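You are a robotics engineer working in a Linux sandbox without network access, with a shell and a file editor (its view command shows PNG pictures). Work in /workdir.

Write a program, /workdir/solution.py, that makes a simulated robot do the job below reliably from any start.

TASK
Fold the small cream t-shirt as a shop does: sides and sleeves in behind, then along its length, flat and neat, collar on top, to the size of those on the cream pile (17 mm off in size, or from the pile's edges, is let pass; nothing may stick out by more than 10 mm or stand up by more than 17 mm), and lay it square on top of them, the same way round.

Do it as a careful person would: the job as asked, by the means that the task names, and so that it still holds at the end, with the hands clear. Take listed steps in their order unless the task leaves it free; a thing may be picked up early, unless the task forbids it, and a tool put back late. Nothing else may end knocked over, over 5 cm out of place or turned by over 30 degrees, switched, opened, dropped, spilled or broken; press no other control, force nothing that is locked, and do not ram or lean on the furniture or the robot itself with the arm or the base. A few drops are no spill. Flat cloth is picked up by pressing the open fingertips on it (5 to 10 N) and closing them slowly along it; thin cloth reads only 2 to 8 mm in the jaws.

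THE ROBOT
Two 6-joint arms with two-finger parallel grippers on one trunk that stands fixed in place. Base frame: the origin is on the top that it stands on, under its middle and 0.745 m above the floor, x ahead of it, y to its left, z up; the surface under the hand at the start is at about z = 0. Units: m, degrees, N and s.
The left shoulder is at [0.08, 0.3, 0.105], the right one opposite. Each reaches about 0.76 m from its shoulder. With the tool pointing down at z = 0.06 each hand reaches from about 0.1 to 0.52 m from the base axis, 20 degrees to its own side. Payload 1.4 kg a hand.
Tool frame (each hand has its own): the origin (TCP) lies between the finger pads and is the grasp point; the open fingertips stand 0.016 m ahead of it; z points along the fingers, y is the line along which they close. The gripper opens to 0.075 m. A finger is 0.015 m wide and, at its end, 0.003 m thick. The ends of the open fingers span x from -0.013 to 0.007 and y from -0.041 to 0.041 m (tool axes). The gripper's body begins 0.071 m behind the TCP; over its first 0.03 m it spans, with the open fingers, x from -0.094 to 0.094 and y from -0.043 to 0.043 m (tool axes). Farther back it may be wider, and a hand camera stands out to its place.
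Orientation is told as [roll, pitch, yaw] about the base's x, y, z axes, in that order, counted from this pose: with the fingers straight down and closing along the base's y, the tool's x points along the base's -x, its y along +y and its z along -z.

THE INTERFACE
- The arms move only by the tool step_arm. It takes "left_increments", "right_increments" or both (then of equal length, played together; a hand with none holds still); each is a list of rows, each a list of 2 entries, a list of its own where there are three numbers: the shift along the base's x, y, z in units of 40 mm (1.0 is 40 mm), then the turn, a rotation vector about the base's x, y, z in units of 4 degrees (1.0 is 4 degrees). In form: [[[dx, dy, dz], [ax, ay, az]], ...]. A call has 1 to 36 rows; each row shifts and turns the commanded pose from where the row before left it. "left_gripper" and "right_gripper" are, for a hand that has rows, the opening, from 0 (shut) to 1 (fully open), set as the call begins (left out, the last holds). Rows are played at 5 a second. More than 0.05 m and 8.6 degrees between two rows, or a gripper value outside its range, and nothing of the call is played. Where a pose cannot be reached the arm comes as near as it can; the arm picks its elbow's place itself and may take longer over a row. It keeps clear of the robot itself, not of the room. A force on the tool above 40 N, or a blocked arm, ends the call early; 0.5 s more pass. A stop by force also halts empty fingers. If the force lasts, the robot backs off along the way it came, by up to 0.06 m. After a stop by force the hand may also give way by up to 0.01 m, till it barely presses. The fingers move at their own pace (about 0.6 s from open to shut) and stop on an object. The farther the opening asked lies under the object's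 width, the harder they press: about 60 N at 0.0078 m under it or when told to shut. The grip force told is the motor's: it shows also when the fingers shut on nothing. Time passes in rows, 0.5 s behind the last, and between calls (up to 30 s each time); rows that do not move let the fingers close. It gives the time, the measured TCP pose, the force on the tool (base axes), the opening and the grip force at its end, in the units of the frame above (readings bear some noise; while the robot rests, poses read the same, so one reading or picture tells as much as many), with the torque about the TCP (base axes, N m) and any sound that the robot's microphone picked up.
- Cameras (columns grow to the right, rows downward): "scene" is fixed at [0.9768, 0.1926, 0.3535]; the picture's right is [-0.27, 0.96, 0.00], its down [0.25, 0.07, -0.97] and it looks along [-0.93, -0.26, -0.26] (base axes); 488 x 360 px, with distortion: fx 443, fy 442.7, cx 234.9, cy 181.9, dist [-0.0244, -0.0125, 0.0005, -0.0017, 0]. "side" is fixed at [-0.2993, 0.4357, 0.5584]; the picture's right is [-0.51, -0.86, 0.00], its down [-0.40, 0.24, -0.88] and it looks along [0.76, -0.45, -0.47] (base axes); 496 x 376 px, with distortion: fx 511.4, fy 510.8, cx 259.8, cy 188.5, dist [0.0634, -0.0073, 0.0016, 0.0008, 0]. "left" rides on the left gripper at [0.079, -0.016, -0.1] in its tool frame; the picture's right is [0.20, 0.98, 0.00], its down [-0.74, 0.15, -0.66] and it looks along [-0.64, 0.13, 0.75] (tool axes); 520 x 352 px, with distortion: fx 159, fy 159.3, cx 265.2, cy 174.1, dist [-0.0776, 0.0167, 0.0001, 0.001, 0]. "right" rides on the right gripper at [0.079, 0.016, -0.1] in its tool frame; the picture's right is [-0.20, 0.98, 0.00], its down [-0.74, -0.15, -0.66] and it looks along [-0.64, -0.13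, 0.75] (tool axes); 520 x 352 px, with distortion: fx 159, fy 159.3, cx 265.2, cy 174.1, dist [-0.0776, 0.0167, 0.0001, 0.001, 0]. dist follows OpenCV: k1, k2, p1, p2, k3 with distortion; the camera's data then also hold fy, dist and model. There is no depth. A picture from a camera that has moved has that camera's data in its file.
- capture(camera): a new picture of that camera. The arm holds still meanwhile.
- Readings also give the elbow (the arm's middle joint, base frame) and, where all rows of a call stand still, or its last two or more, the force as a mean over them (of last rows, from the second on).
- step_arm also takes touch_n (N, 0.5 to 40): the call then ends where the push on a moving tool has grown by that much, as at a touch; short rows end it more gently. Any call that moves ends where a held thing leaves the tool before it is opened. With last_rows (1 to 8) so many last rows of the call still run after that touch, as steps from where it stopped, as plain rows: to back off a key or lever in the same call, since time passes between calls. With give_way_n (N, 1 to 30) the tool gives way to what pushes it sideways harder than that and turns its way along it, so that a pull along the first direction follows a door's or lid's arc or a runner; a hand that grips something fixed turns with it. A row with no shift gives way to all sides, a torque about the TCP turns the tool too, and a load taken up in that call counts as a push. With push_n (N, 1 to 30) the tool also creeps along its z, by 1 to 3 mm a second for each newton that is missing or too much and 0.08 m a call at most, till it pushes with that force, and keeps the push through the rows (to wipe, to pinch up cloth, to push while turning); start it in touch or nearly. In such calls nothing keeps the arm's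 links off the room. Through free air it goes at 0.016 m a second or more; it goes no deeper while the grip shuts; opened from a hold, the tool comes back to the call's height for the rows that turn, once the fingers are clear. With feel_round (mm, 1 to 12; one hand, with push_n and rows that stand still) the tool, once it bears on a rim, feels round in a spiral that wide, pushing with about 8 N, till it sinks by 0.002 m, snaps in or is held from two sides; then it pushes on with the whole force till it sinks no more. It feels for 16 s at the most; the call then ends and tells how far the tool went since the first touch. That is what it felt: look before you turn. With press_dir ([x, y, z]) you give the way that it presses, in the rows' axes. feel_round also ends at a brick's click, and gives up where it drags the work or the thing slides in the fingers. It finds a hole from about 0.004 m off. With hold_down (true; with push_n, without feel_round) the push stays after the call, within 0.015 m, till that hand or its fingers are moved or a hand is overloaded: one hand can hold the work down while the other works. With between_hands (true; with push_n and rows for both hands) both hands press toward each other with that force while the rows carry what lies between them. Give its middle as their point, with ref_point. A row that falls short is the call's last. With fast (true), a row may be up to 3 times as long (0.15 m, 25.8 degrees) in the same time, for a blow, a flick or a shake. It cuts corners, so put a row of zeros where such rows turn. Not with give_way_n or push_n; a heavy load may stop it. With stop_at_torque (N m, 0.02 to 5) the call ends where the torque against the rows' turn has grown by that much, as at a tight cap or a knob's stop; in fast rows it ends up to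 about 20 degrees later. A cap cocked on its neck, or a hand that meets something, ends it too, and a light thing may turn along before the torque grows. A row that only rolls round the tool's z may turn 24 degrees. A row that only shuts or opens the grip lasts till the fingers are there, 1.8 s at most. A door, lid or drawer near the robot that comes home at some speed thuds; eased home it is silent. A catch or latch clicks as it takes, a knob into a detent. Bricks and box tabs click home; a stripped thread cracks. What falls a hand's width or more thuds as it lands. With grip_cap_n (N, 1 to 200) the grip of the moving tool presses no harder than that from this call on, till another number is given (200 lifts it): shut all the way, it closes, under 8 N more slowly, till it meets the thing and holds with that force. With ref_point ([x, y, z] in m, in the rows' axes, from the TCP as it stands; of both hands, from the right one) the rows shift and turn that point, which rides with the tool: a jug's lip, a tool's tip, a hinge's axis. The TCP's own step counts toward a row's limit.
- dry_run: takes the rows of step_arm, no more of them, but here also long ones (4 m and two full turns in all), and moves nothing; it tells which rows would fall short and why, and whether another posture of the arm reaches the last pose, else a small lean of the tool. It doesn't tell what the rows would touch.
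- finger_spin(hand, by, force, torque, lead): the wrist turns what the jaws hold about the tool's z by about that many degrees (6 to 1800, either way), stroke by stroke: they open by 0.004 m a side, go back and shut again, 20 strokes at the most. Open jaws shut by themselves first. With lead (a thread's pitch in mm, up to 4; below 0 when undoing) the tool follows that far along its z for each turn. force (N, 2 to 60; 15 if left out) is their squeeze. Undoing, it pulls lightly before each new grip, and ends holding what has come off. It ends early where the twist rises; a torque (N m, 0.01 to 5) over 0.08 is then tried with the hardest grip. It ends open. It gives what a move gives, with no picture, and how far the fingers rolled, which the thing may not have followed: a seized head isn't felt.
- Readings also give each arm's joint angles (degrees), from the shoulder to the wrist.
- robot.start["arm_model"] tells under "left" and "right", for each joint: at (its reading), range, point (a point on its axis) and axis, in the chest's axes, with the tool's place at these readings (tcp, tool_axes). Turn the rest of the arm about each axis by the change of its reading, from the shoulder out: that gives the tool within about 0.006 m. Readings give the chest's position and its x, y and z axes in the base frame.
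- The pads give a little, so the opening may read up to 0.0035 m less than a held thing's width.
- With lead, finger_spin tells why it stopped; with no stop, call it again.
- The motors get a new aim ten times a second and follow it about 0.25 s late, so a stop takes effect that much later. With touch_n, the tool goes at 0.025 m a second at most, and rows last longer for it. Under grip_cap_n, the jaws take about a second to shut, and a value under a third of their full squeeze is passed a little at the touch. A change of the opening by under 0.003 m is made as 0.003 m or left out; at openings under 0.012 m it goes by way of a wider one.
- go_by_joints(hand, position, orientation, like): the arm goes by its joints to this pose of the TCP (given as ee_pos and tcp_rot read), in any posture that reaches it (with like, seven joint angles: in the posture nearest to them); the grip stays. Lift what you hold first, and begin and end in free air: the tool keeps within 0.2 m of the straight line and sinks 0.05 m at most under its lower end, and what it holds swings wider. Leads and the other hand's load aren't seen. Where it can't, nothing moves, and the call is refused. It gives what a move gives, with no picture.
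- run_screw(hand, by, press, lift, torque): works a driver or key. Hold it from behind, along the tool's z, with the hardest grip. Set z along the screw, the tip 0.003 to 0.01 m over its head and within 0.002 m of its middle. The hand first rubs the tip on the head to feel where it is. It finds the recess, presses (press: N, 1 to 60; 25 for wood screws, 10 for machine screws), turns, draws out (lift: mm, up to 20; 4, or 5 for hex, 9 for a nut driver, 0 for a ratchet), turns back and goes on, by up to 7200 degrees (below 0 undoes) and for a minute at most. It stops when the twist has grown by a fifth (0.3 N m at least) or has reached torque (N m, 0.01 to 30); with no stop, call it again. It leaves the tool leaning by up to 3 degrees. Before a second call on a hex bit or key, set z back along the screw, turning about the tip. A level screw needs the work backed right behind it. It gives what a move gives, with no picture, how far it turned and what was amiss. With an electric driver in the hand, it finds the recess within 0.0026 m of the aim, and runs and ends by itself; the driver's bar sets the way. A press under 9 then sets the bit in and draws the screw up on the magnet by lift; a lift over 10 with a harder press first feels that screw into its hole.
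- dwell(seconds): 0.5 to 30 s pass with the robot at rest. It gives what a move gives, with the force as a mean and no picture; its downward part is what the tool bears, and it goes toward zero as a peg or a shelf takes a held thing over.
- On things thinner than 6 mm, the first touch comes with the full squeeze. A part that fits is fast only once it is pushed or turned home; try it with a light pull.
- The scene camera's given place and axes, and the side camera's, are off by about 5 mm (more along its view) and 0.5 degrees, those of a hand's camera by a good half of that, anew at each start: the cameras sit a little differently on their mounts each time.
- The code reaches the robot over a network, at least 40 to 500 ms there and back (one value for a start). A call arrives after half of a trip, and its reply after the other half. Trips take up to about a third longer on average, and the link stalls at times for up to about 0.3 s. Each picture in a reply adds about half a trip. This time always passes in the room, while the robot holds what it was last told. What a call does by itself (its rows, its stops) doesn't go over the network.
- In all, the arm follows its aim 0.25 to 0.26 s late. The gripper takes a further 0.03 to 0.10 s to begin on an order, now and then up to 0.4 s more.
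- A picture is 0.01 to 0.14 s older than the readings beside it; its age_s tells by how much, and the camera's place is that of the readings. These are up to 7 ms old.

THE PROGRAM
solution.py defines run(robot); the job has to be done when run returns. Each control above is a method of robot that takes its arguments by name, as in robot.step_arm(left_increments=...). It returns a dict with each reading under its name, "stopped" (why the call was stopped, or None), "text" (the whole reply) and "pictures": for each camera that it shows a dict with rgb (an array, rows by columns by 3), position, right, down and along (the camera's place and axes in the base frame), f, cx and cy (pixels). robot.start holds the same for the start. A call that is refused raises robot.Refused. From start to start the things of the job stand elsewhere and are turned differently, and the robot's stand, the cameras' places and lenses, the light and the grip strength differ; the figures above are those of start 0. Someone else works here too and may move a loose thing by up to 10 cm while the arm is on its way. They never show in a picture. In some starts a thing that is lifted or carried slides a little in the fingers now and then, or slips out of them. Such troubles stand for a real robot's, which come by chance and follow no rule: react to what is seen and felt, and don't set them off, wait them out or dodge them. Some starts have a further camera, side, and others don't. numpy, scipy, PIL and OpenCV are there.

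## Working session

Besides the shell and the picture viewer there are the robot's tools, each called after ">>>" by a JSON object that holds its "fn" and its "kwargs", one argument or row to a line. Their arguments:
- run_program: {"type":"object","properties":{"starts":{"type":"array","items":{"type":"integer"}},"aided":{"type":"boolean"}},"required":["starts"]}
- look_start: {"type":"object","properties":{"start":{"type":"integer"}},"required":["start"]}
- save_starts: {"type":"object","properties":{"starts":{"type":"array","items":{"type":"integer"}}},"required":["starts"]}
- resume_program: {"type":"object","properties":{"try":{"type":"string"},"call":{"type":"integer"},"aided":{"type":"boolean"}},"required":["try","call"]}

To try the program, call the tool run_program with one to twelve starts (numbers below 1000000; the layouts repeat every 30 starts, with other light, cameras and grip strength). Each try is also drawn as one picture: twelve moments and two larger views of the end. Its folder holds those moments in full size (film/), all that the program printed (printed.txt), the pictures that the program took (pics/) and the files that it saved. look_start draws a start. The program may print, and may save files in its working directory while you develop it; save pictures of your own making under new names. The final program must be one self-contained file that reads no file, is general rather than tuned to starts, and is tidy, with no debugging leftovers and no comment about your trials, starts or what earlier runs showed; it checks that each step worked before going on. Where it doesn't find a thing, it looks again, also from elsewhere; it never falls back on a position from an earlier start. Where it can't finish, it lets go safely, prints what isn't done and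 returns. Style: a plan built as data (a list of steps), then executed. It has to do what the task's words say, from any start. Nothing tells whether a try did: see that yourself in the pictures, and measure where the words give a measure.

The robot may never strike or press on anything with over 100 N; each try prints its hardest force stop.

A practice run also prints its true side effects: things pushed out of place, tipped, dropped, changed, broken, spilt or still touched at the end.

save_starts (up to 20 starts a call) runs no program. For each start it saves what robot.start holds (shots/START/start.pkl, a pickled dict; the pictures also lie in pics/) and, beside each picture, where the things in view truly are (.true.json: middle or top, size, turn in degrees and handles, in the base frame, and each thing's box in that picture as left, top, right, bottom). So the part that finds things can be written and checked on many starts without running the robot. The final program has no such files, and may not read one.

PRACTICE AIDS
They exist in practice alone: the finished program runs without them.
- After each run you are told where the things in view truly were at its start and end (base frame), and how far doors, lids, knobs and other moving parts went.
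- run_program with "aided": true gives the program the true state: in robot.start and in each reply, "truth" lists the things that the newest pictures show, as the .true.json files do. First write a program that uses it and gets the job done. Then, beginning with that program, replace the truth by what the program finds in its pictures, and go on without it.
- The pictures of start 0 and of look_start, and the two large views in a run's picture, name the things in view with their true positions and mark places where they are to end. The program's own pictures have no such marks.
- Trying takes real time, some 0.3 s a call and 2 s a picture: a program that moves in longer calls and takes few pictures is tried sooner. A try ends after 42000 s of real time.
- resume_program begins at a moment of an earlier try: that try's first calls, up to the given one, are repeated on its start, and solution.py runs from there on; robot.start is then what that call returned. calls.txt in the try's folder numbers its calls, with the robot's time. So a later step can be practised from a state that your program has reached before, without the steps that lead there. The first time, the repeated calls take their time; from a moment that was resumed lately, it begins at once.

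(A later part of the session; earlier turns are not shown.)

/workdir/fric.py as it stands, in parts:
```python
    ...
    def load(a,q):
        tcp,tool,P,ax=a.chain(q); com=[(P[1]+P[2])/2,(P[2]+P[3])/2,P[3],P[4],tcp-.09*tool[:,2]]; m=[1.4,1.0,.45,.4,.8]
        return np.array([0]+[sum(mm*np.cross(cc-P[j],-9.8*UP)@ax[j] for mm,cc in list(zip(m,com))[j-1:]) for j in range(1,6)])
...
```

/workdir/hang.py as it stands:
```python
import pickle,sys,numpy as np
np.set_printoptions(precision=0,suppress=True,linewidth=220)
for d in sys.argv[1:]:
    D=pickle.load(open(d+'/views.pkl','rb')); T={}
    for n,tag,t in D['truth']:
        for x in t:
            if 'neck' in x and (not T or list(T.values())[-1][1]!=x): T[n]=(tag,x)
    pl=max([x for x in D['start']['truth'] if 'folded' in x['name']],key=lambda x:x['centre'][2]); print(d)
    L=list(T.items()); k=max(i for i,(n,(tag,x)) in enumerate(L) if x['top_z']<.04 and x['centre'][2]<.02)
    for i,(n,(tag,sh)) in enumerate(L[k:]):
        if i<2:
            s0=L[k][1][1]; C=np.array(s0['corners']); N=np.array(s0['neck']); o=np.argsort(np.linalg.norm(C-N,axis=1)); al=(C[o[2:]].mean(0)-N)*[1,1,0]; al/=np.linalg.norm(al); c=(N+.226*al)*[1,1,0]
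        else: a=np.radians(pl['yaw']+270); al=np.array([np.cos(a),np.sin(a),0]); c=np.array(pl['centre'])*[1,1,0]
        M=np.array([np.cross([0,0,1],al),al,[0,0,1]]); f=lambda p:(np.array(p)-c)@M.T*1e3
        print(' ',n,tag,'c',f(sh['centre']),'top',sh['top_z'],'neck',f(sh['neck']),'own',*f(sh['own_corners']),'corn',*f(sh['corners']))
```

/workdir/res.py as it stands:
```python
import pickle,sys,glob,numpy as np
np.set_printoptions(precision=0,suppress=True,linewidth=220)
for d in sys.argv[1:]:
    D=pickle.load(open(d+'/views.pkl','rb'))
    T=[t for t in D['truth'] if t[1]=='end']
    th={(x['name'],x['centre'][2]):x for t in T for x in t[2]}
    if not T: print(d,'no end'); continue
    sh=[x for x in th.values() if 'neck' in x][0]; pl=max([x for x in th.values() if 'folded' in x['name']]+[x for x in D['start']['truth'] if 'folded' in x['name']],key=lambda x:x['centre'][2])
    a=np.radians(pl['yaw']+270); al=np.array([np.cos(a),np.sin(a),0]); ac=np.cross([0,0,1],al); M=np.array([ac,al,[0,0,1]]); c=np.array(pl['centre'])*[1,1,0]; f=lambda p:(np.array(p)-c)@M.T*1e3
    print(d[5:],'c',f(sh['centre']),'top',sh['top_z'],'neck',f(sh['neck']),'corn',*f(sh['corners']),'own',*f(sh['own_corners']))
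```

```bash
cd /workdir && export OMP_NUM_THREADS=1 OPENBLAS_NUM_THREADS=1 && ls runs | tail -8 && python res.py runs/012_* && python crop.py v/a.jpg 4 400 012s1:end:-1 012s9:end:-1 012s12:end:-1 012s6:end:-1 && python - <<'E'
import pickle
D=pickle.load(open('runs/012_start1/views.pkl','rb'))
for x in D['start']['truth']: print(x)
print(D['truth'][-1])
E
```

```text
011_start12
011_start9
012_start1
012_start12
012_start18
012_start20
012_start6
012_start9
012_start1 c [-8.  3. 53.] top 0.083 neck [ -27. -118.   41.] corn [-129.  -70.   16.] [-85. 111.  65.] [92. 88. 58.] [  92. -112.   42.] own [-100.  -46.    4.] [ 94. -55.  48.] [-20. -59.  46.] [-53. -64.  43.]
012_start12 c [-15.  14.  54.] top 0.086 neck [  -2. -117.   43.] corn [ 102. -102.   38.] [ -91. -101.   45.] [-94. 106.  52.] [ 83. 106.  49.] own [-89. -16.   2.] [ 47. -44.  48.] [ -9. -50.  43.] [-116.  -31.    1.]
012_start18 c [-13.  21.  50.] top 0.083 neck [ -15. -108.   43.] corn [  94. -100.   47.] [-157.  -43.    5.] [-97. 122.  63.] [ 95. 103.  43.] own [-86.  -8.   6.] [ 48. -44.  46.] [ -5. -22.  46.] [-96. -38.  39.]
012_start20 c [-185.  -40.   17.] top 0.048 neck [-163.   75.   13.] corn [-185. -236.    3.] [-264.   19.   17.] [-178.  109.   17.] [ -13. -136.    8.] own [ -25. -168.    2.] [-176. -226.   17.] [-140.  -47.   30.] [-238. -145.    4.]
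012_start6 c [-1.  5. 53.] top 0.077 neck [ -29. -111.   43.] corn [  61. -128.   43.] [-132.  -44.   13.] [-50. 118.  57.] [111.  82.  51.] own [-107.  -51.   29.] [ 94. -93.  60.] [-30. -61.  46.] [-61. -58.  44.]
012_start9 c [-12.  -6.  50.] top 0.071 neck [  -9. -122.   25.] corn [  99. -121.   44.] [-154.  -64.    6.] [-95.  94.  54.] [92. 92. 55.] own [-87. -58.   5.] [ 41. -76.  49.] [-28. -69.  45.] [-86. -65.  42.]
{'name': 'small cream t-shirt', 'centre': [0.431, -0.182, 0.002], 'corners': [[0.576, 0.054, 0.003], [0.222, 0.012, 0.002], [0.181, -0.318, 0.002], [0.513, -0.446, 0.003]], 'top_z': 0.01, 'own_corners': [[0.222, 0.012, 0.002], [0.181, -0.318, 0.002], [0.513, -0.446, 0.003], [0.576, 0.054, 0.003]], 'lies_open': 1.0, 'neck': [0.632, -0.207, 0.002]}
{'name': 'folded cream t-shirt', 'centre': [0.364, 0.249, 0.031], 'size': [0.189, 0.229, 0.021], 'yaw': -106.0, 'tilt': 0, 'foot_top_z': [0.021, 0.042]}
{'name': 'folded cream t-shirt', 'centre': [0.36, 0.242, 0.01], 'size': [0.189, 0.229, 0.021], 'yaw': -109.0, 'tilt': 0, 'foot_top_z': [-0.002, 0.022]}
{'name': 'paper offcut', 'centre': [0.28, -0.63, 0.015], 'corners': [[0.342, -0.605, 0.015], [0.223, -0.595, 0.015], [0.218, -0.655, 0.015], [0.337, -0.665, 0.015]], 'top_z': 0.015, 'own_corners': [[0.223, -0.595, 0.015], [0.218, -0.655, 0.015], [0.337, -0.665, 0.015], [0.342, -0.605, 0.015]], 'lies_open': 1.0}
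(68, 'end', [{'name': 'small cream t-shirt', 'centre': [0.363, 0.258, 0.053], 'corners': [[0.467, 0.354, 0.016], [0.281, 0.361, 0.065], [0.254, 0.185, 0.058], [0.446, 0.13, 0.042]], 'top_z': 0.083, 'own_corners': [[0.436, 0.332, 0.004], [0.391, 0.143, 0.048], [0.426, 0.252, 0.046], [0.44, 0.282, 0.043]], 'lies_open': 0.33, 'neck': [0.485, 0.242, 0.041]}, {'name': 'folded cream t-shirt', 'centre': [0.364, 0.249, 0.031], 'size': [0.189, 0.229, 0.021], 'yaw': -106.0, 'tilt': 0, 'foot_top_z': [0.021, 0.042]}, {'name': 'folded cream t-shirt', 'centre': [0.36, 0.242, 0.01], 'size': [0.189, 0.229, 0.021], 'yaw': -109.0, 'tilt': 0, 'foot_top_z': [-0.002, 0.022]}])
```

View /workdir/v/a.jpg

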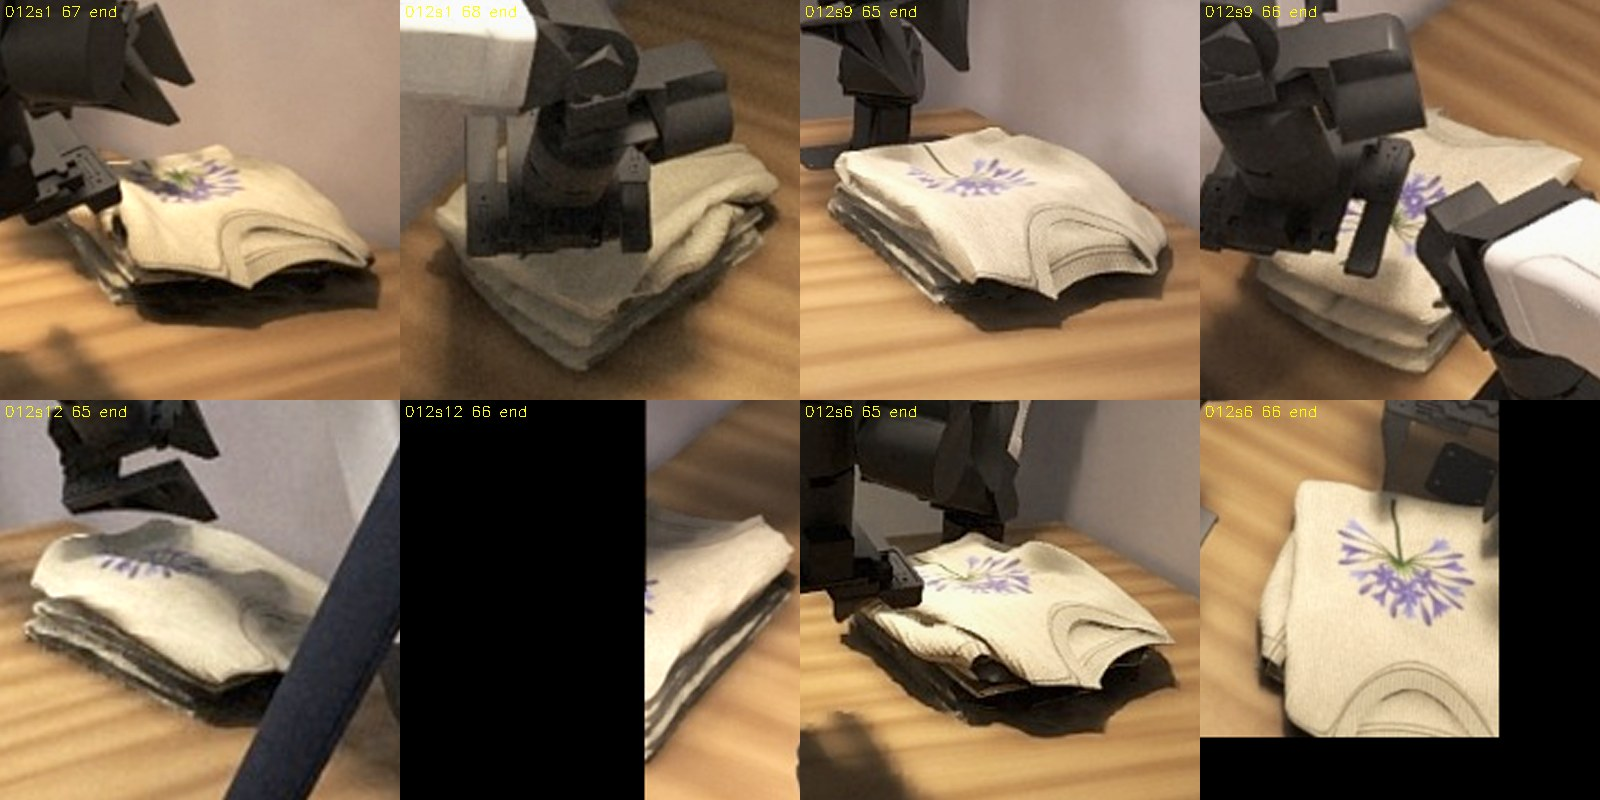

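```bash
cd /workdir && export OMP_NUM_THREADS=1 OPENBLAS_NUM_THREADS=1 && python hang.py runs/012_start1 runs/012_start9 runs/012_start12 runs/012_start6 && python crop.py v/a.jpg 6 320 012s1:held:-3 012s1:held:-2 012s1:held:-1 012s9:held:-3 012s9:held:-2 012s9:held:-1 012s12:held:-3 012s12:held:-2 012s12:held:-1 012s6:held:-3 012s6:held:-2 012s6:held:-1
```

```text
runs/012_start1
  39 gone c [ -1. -31.   7.] top 0.028 neck [  -0. -226.    2.] own [-40. 195.   2.] [ 53. 193.   1.] [ -45. -157.    5.] [  29. -136.    1.] corn [-101. -208.    3.] [-94. 196.   9.] [ 94. 192.  28.] [  88. -219.   11.]
  57 held c [-12.   5. 135.] top 0.247 neck [-27. -12.  19.] own [-66.  13.  34.] [57. 19. 47.] [-38.   4.  66.] [-20.  22.  69.] corn [-109.  -60.   54.] [-90.  44.  68.] [72. 70. 65.] [ 79. -31.  27.]
  58 held c [ 242. -135.  135.] top 0.247 neck [ 224. -151.   19.] own [ 190. -118.   34.] [ 312. -134.   47.] [ 217. -133.   66.] [ 237. -118.   69.] corn [ 134. -181.   54.] [172. -83.  68.] [336. -86.  65.] [ 325. -186.   27.]
  59 held c [  -2. -130.  174.] top 0.288 neck [  -8. -148.   58.] own [ -91. -114.   70.] [  75. -119.   91.] [ -16. -130.  104.] [ -38. -124.   95.] corn [-114. -170.   88.] [-92. -90. 103.] [ 90. -67. 110.] [  90. -182.   73.]
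  60 held c [  -2. -130.  174.] top 0.288 neck [  -8. -148.   58.] own [ -91. -114.   70.] [  75. -119.   91.] [ -16. -130.  104.] [ -38. -124.   95.] corn [-114. -170.   88.] [-92. -90. 103.] [ 89. -67. 110.] [  90. -182.   73.]
  61 held c [-8.  4. 53.] top 0.082 neck [ -27. -118.   41.] own [-101.  -46.    5.] [ 94. -55.  49.] [-20. -59.  46.] [-53. -64.  43.] corn [-129.  -70.   17.] [-100.   97.   52.] [96. 70. 53.] [  93. -112.   44.]
  63 gone c [-8.  3. 53.] top 0.083 neck [ -27. -118.   41.] own [-100.  -46.    4.] [ 94. -55.  48.] [-20. -59.  46.] [-53. -64.  43.] corn [-129.  -70.   16.] [-85. 111.  65.] [92. 88. 58.] [  92. -112.   42.]
runs/012_start9
  37 gone c [ -5. -32.   7.] top 0.023 neck [  -0. -226.    2.] own [-40. 197.   2.] [ 34. 195.   1.] [ -41. -150.    6.] [  18. -153.    1.] corn [-114. -204.    5.] [-96. 199.   7.] [ 96. 194.  13.] [  97. -217.   14.]
  55 held c [-16.   3. 134.] top 0.246 neck [-12. -19.  15.] own [-61.  15.  39.] [42. 16. 53.] [-25.   5.  61.] [-50.   5.  51.] corn [-116.  -62.   50.] [-91.  47.  46.] [76. 62. 69.] [ 88. -37.  32.]
  56 held c [309. -34. 134.] top 0.246 neck [320. -52.  15.] own [262. -31.  39.] [362.  -5.  53.] [301. -34.  61.] [276. -38.  51.] corn [ 232. -123.   50.] [225. -11.  46.] [380.  48.  68.] [421. -45.  33.]
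  57 held c [  -9. -134.  171.] top 0.285 neck [   3. -157.   51.] own [ -98. -109.   75.] [  37. -149.   94.] [ -19. -119.  106.] [ -76. -116.   80.] corn [  97. -188.   70.] [-139. -156.   91.] [-100.  -83.   86.] [  75. -108.   96.]
  58 held c [  -9. -134.  171.] top 0.285 neck [   4. -156.   51.] own [ -97. -109.   75.] [  38. -148.   94.] [ -20. -119.  106.] [ -76. -117.   80.] corn [  97. -188.   70.] [-139. -155.   91.] [-100.  -83.   86.] [  76. -108.   96.]
  59 held c [-12.  -6.  50.] top 0.076 neck [  -9. -124.   28.] own [-88. -58.   6.] [ 41. -75.  50.] [-28. -68.  45.] [-86. -65.  42.] corn [ 100. -120.   47.] [-153.  -64.    7.] [-97.  90.  47.] [90. 81. 66.]
  60 held c [-12.  -6.  50.] top 0.076 neck [  -9. -124.   28.] own [-87. -58.   6.] [ 41. -75.  50.] [-28. -68.  45.] [-86. -65.  42.] corn [ 100. -120.   47.] [-153.  -64.    7.] [-97.  90.  47.] [90. 81. 66.]
  61 gone c [-12.  -6.  50.] top 0.071 neck [  -9. -122.   25.] own [-87. -58.   5.] [ 41. -76.  49.] [-28. -69.  45.] [-86. -65.  42.] corn [  99. -121.   44.] [-154.  -64.    6.] [-95.  94.  54.] [92. 92. 55.]
runs/012_start12
  37 gone c [ -3. -31.   7.] top 0.023 neck [   0. -226.    2.] own [-36. 201.   2.] [ 28. 192.   2.] [ -19. -158.    4.] [  19. -149.    1.] corn [  97. -216.    3.] [-107. -205.    8.] [-90. 201.  11.] [ 90. 192.  11.]
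  55 held c [-26.  -3. 144.] top 0.263 neck [-30. -12.  24.] own [-98.  19.  57.] [20. 15. 51.] [-30.   6.  69.] [-82.   7.  61.] corn [-110.  -64.   69.] [-105.   57.   73.] [43. 59. 67.] [ 65. -49.  46.]
  56 held c [376.  22. 144.] top 0.263 neck [374.  13.  24.] own [303.  34.  56.] [420.  42.  51.] [367.  29.  71.] [320.  25.  61.] corn [299. -49.  69.] [290.  70.  73.] [434.  89.  66.] [472.  -9.  46.]
  57 held c [ -15. -137.  187.] top 0.298 neck [  -3. -158.   65.] own [-124. -120.   99.] [  42. -128.  100.] [ -13. -140.  114.] [-109. -135.  103.] corn [-134. -183.  115.] [-124. -109.  103.] [ 62. -95. 230.] [  90. -169.   83.]
  58 held c [ -16. -137.  187.] top 0.298 neck [  -3. -156.   65.] own [-126. -117.  100.] [  42. -127.  100.] [ -13. -139.  114.] [-112. -131.  103.] corn [  90. -169.   83.] [-139. -175.  115.] [-125. -106.  104.] [ 62. -95. 230.]
  59 held c [-15.  14.  55.] top 0.094 neck [  -2. -117.   43.] own [-89. -16.   3.] [ 47. -43.  49.] [ -9. -50.  43.] [-116.  -31.    2.] corn [ 102. -102.   39.] [ -91. -100.   46.] [-95. 103.  59.] [82. 92. 52.]
  61 gone c [-15.  14.  54.] top 0.086 neck [  -2. -117.   43.] own [-89. -16.   2.] [ 47. -44.  48.] [ -9. -50.  43.] [-116.  -31.    1.] corn [ 102. -102.   38.] [ -91. -101.   45.] [-94. 106.  52.] [ 83. 106.  49.]
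runs/012_start6
  37 gone c [ -4. -31.   7.] top 0.025 neck [  -0. -226.    2.] own [-40. 198.   2.] [ 35. 197.   2.] [ -29. -151.    5.] [  25. -139.    1.] corn [ -99. -215.   12.] [-94. 200.   9.] [ 94. 196.   2.] [  91. -222.    9.]
  55 held c [-14.   8. 131.] top 0.245 neck [-29. -13.  15.] own [-67.  22.  34.] [71. 27. 34.] [-41.  -2.  66.] [-21.  15.  66.] corn [-116.  -49.   50.] [-85.  53.  47.] [81. 69. 52.] [ 66. -30.  43.]
  56 held c [ 277. -117.  131.] top 0.245 neck [ 267. -138.   15.] own [ 220. -112.   34.] [355. -82.  34.] [ 253. -131.   65.] [ 269. -111.   66.] corn [ 189. -190.   47.] [195. -86.  49.] [356. -40.  52.] [ 364. -137.   43.]
  57 held c [  -4. -130.  173.] top 0.287 neck [  -3. -149.   57.] own [ -81. -109.   68.] [  77. -134.   82.] [ -20. -136.  112.] [ -34. -130.   92.] corn [  79. -181.   66.] [-110. -163.   94.] [-81. -79.  82.] [ 83. -93.  94.]
  58 held c [  -5. -131.  173.] top 0.287 neck [  -3. -149.   57.] own [ -81. -111.   68.] [  76. -135.   82.] [ -21. -137.  112.] [ -34. -132.   92.] corn [  78. -183.   67.] [-117. -156.   85.] [-80. -81.  81.] [ 82. -94.  93.]
  59 held c [-8.  7. 53.] top 0.079 neck [ -33. -113.   43.] own [-107.  -54.   31.] [ 87. -87.  70.] [-32. -62.  48.] [-63. -58.  45.] corn [  65. -119.   45.] [-121.  -73.   26.] [-89. 113.  56.] [113.  66.  43.]
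  60 held c [-8.  7. 53.] top 0.079 neck [ -33. -112.   43.] own [-107.  -54.   31.] [ 87. -87.  70.] [-32. -61.  48.] [-63. -57.  45.] corn [  65. -119.   45.] [-121.  -72.   26.] [-89. 113.  56.] [113.  66.  43.]
  61 gone c [-1.  5. 53.] top 0.077 neck [ -29. -111.   43.] own [-107.  -51.   29.] [ 94. -93.  60.] [-30. -61.  46.] [-61. -58.  44.] corn [  61. -128.   43.] [-132.  -44.   13.] [-50. 118.  57.] [111.  82.  51.]
```

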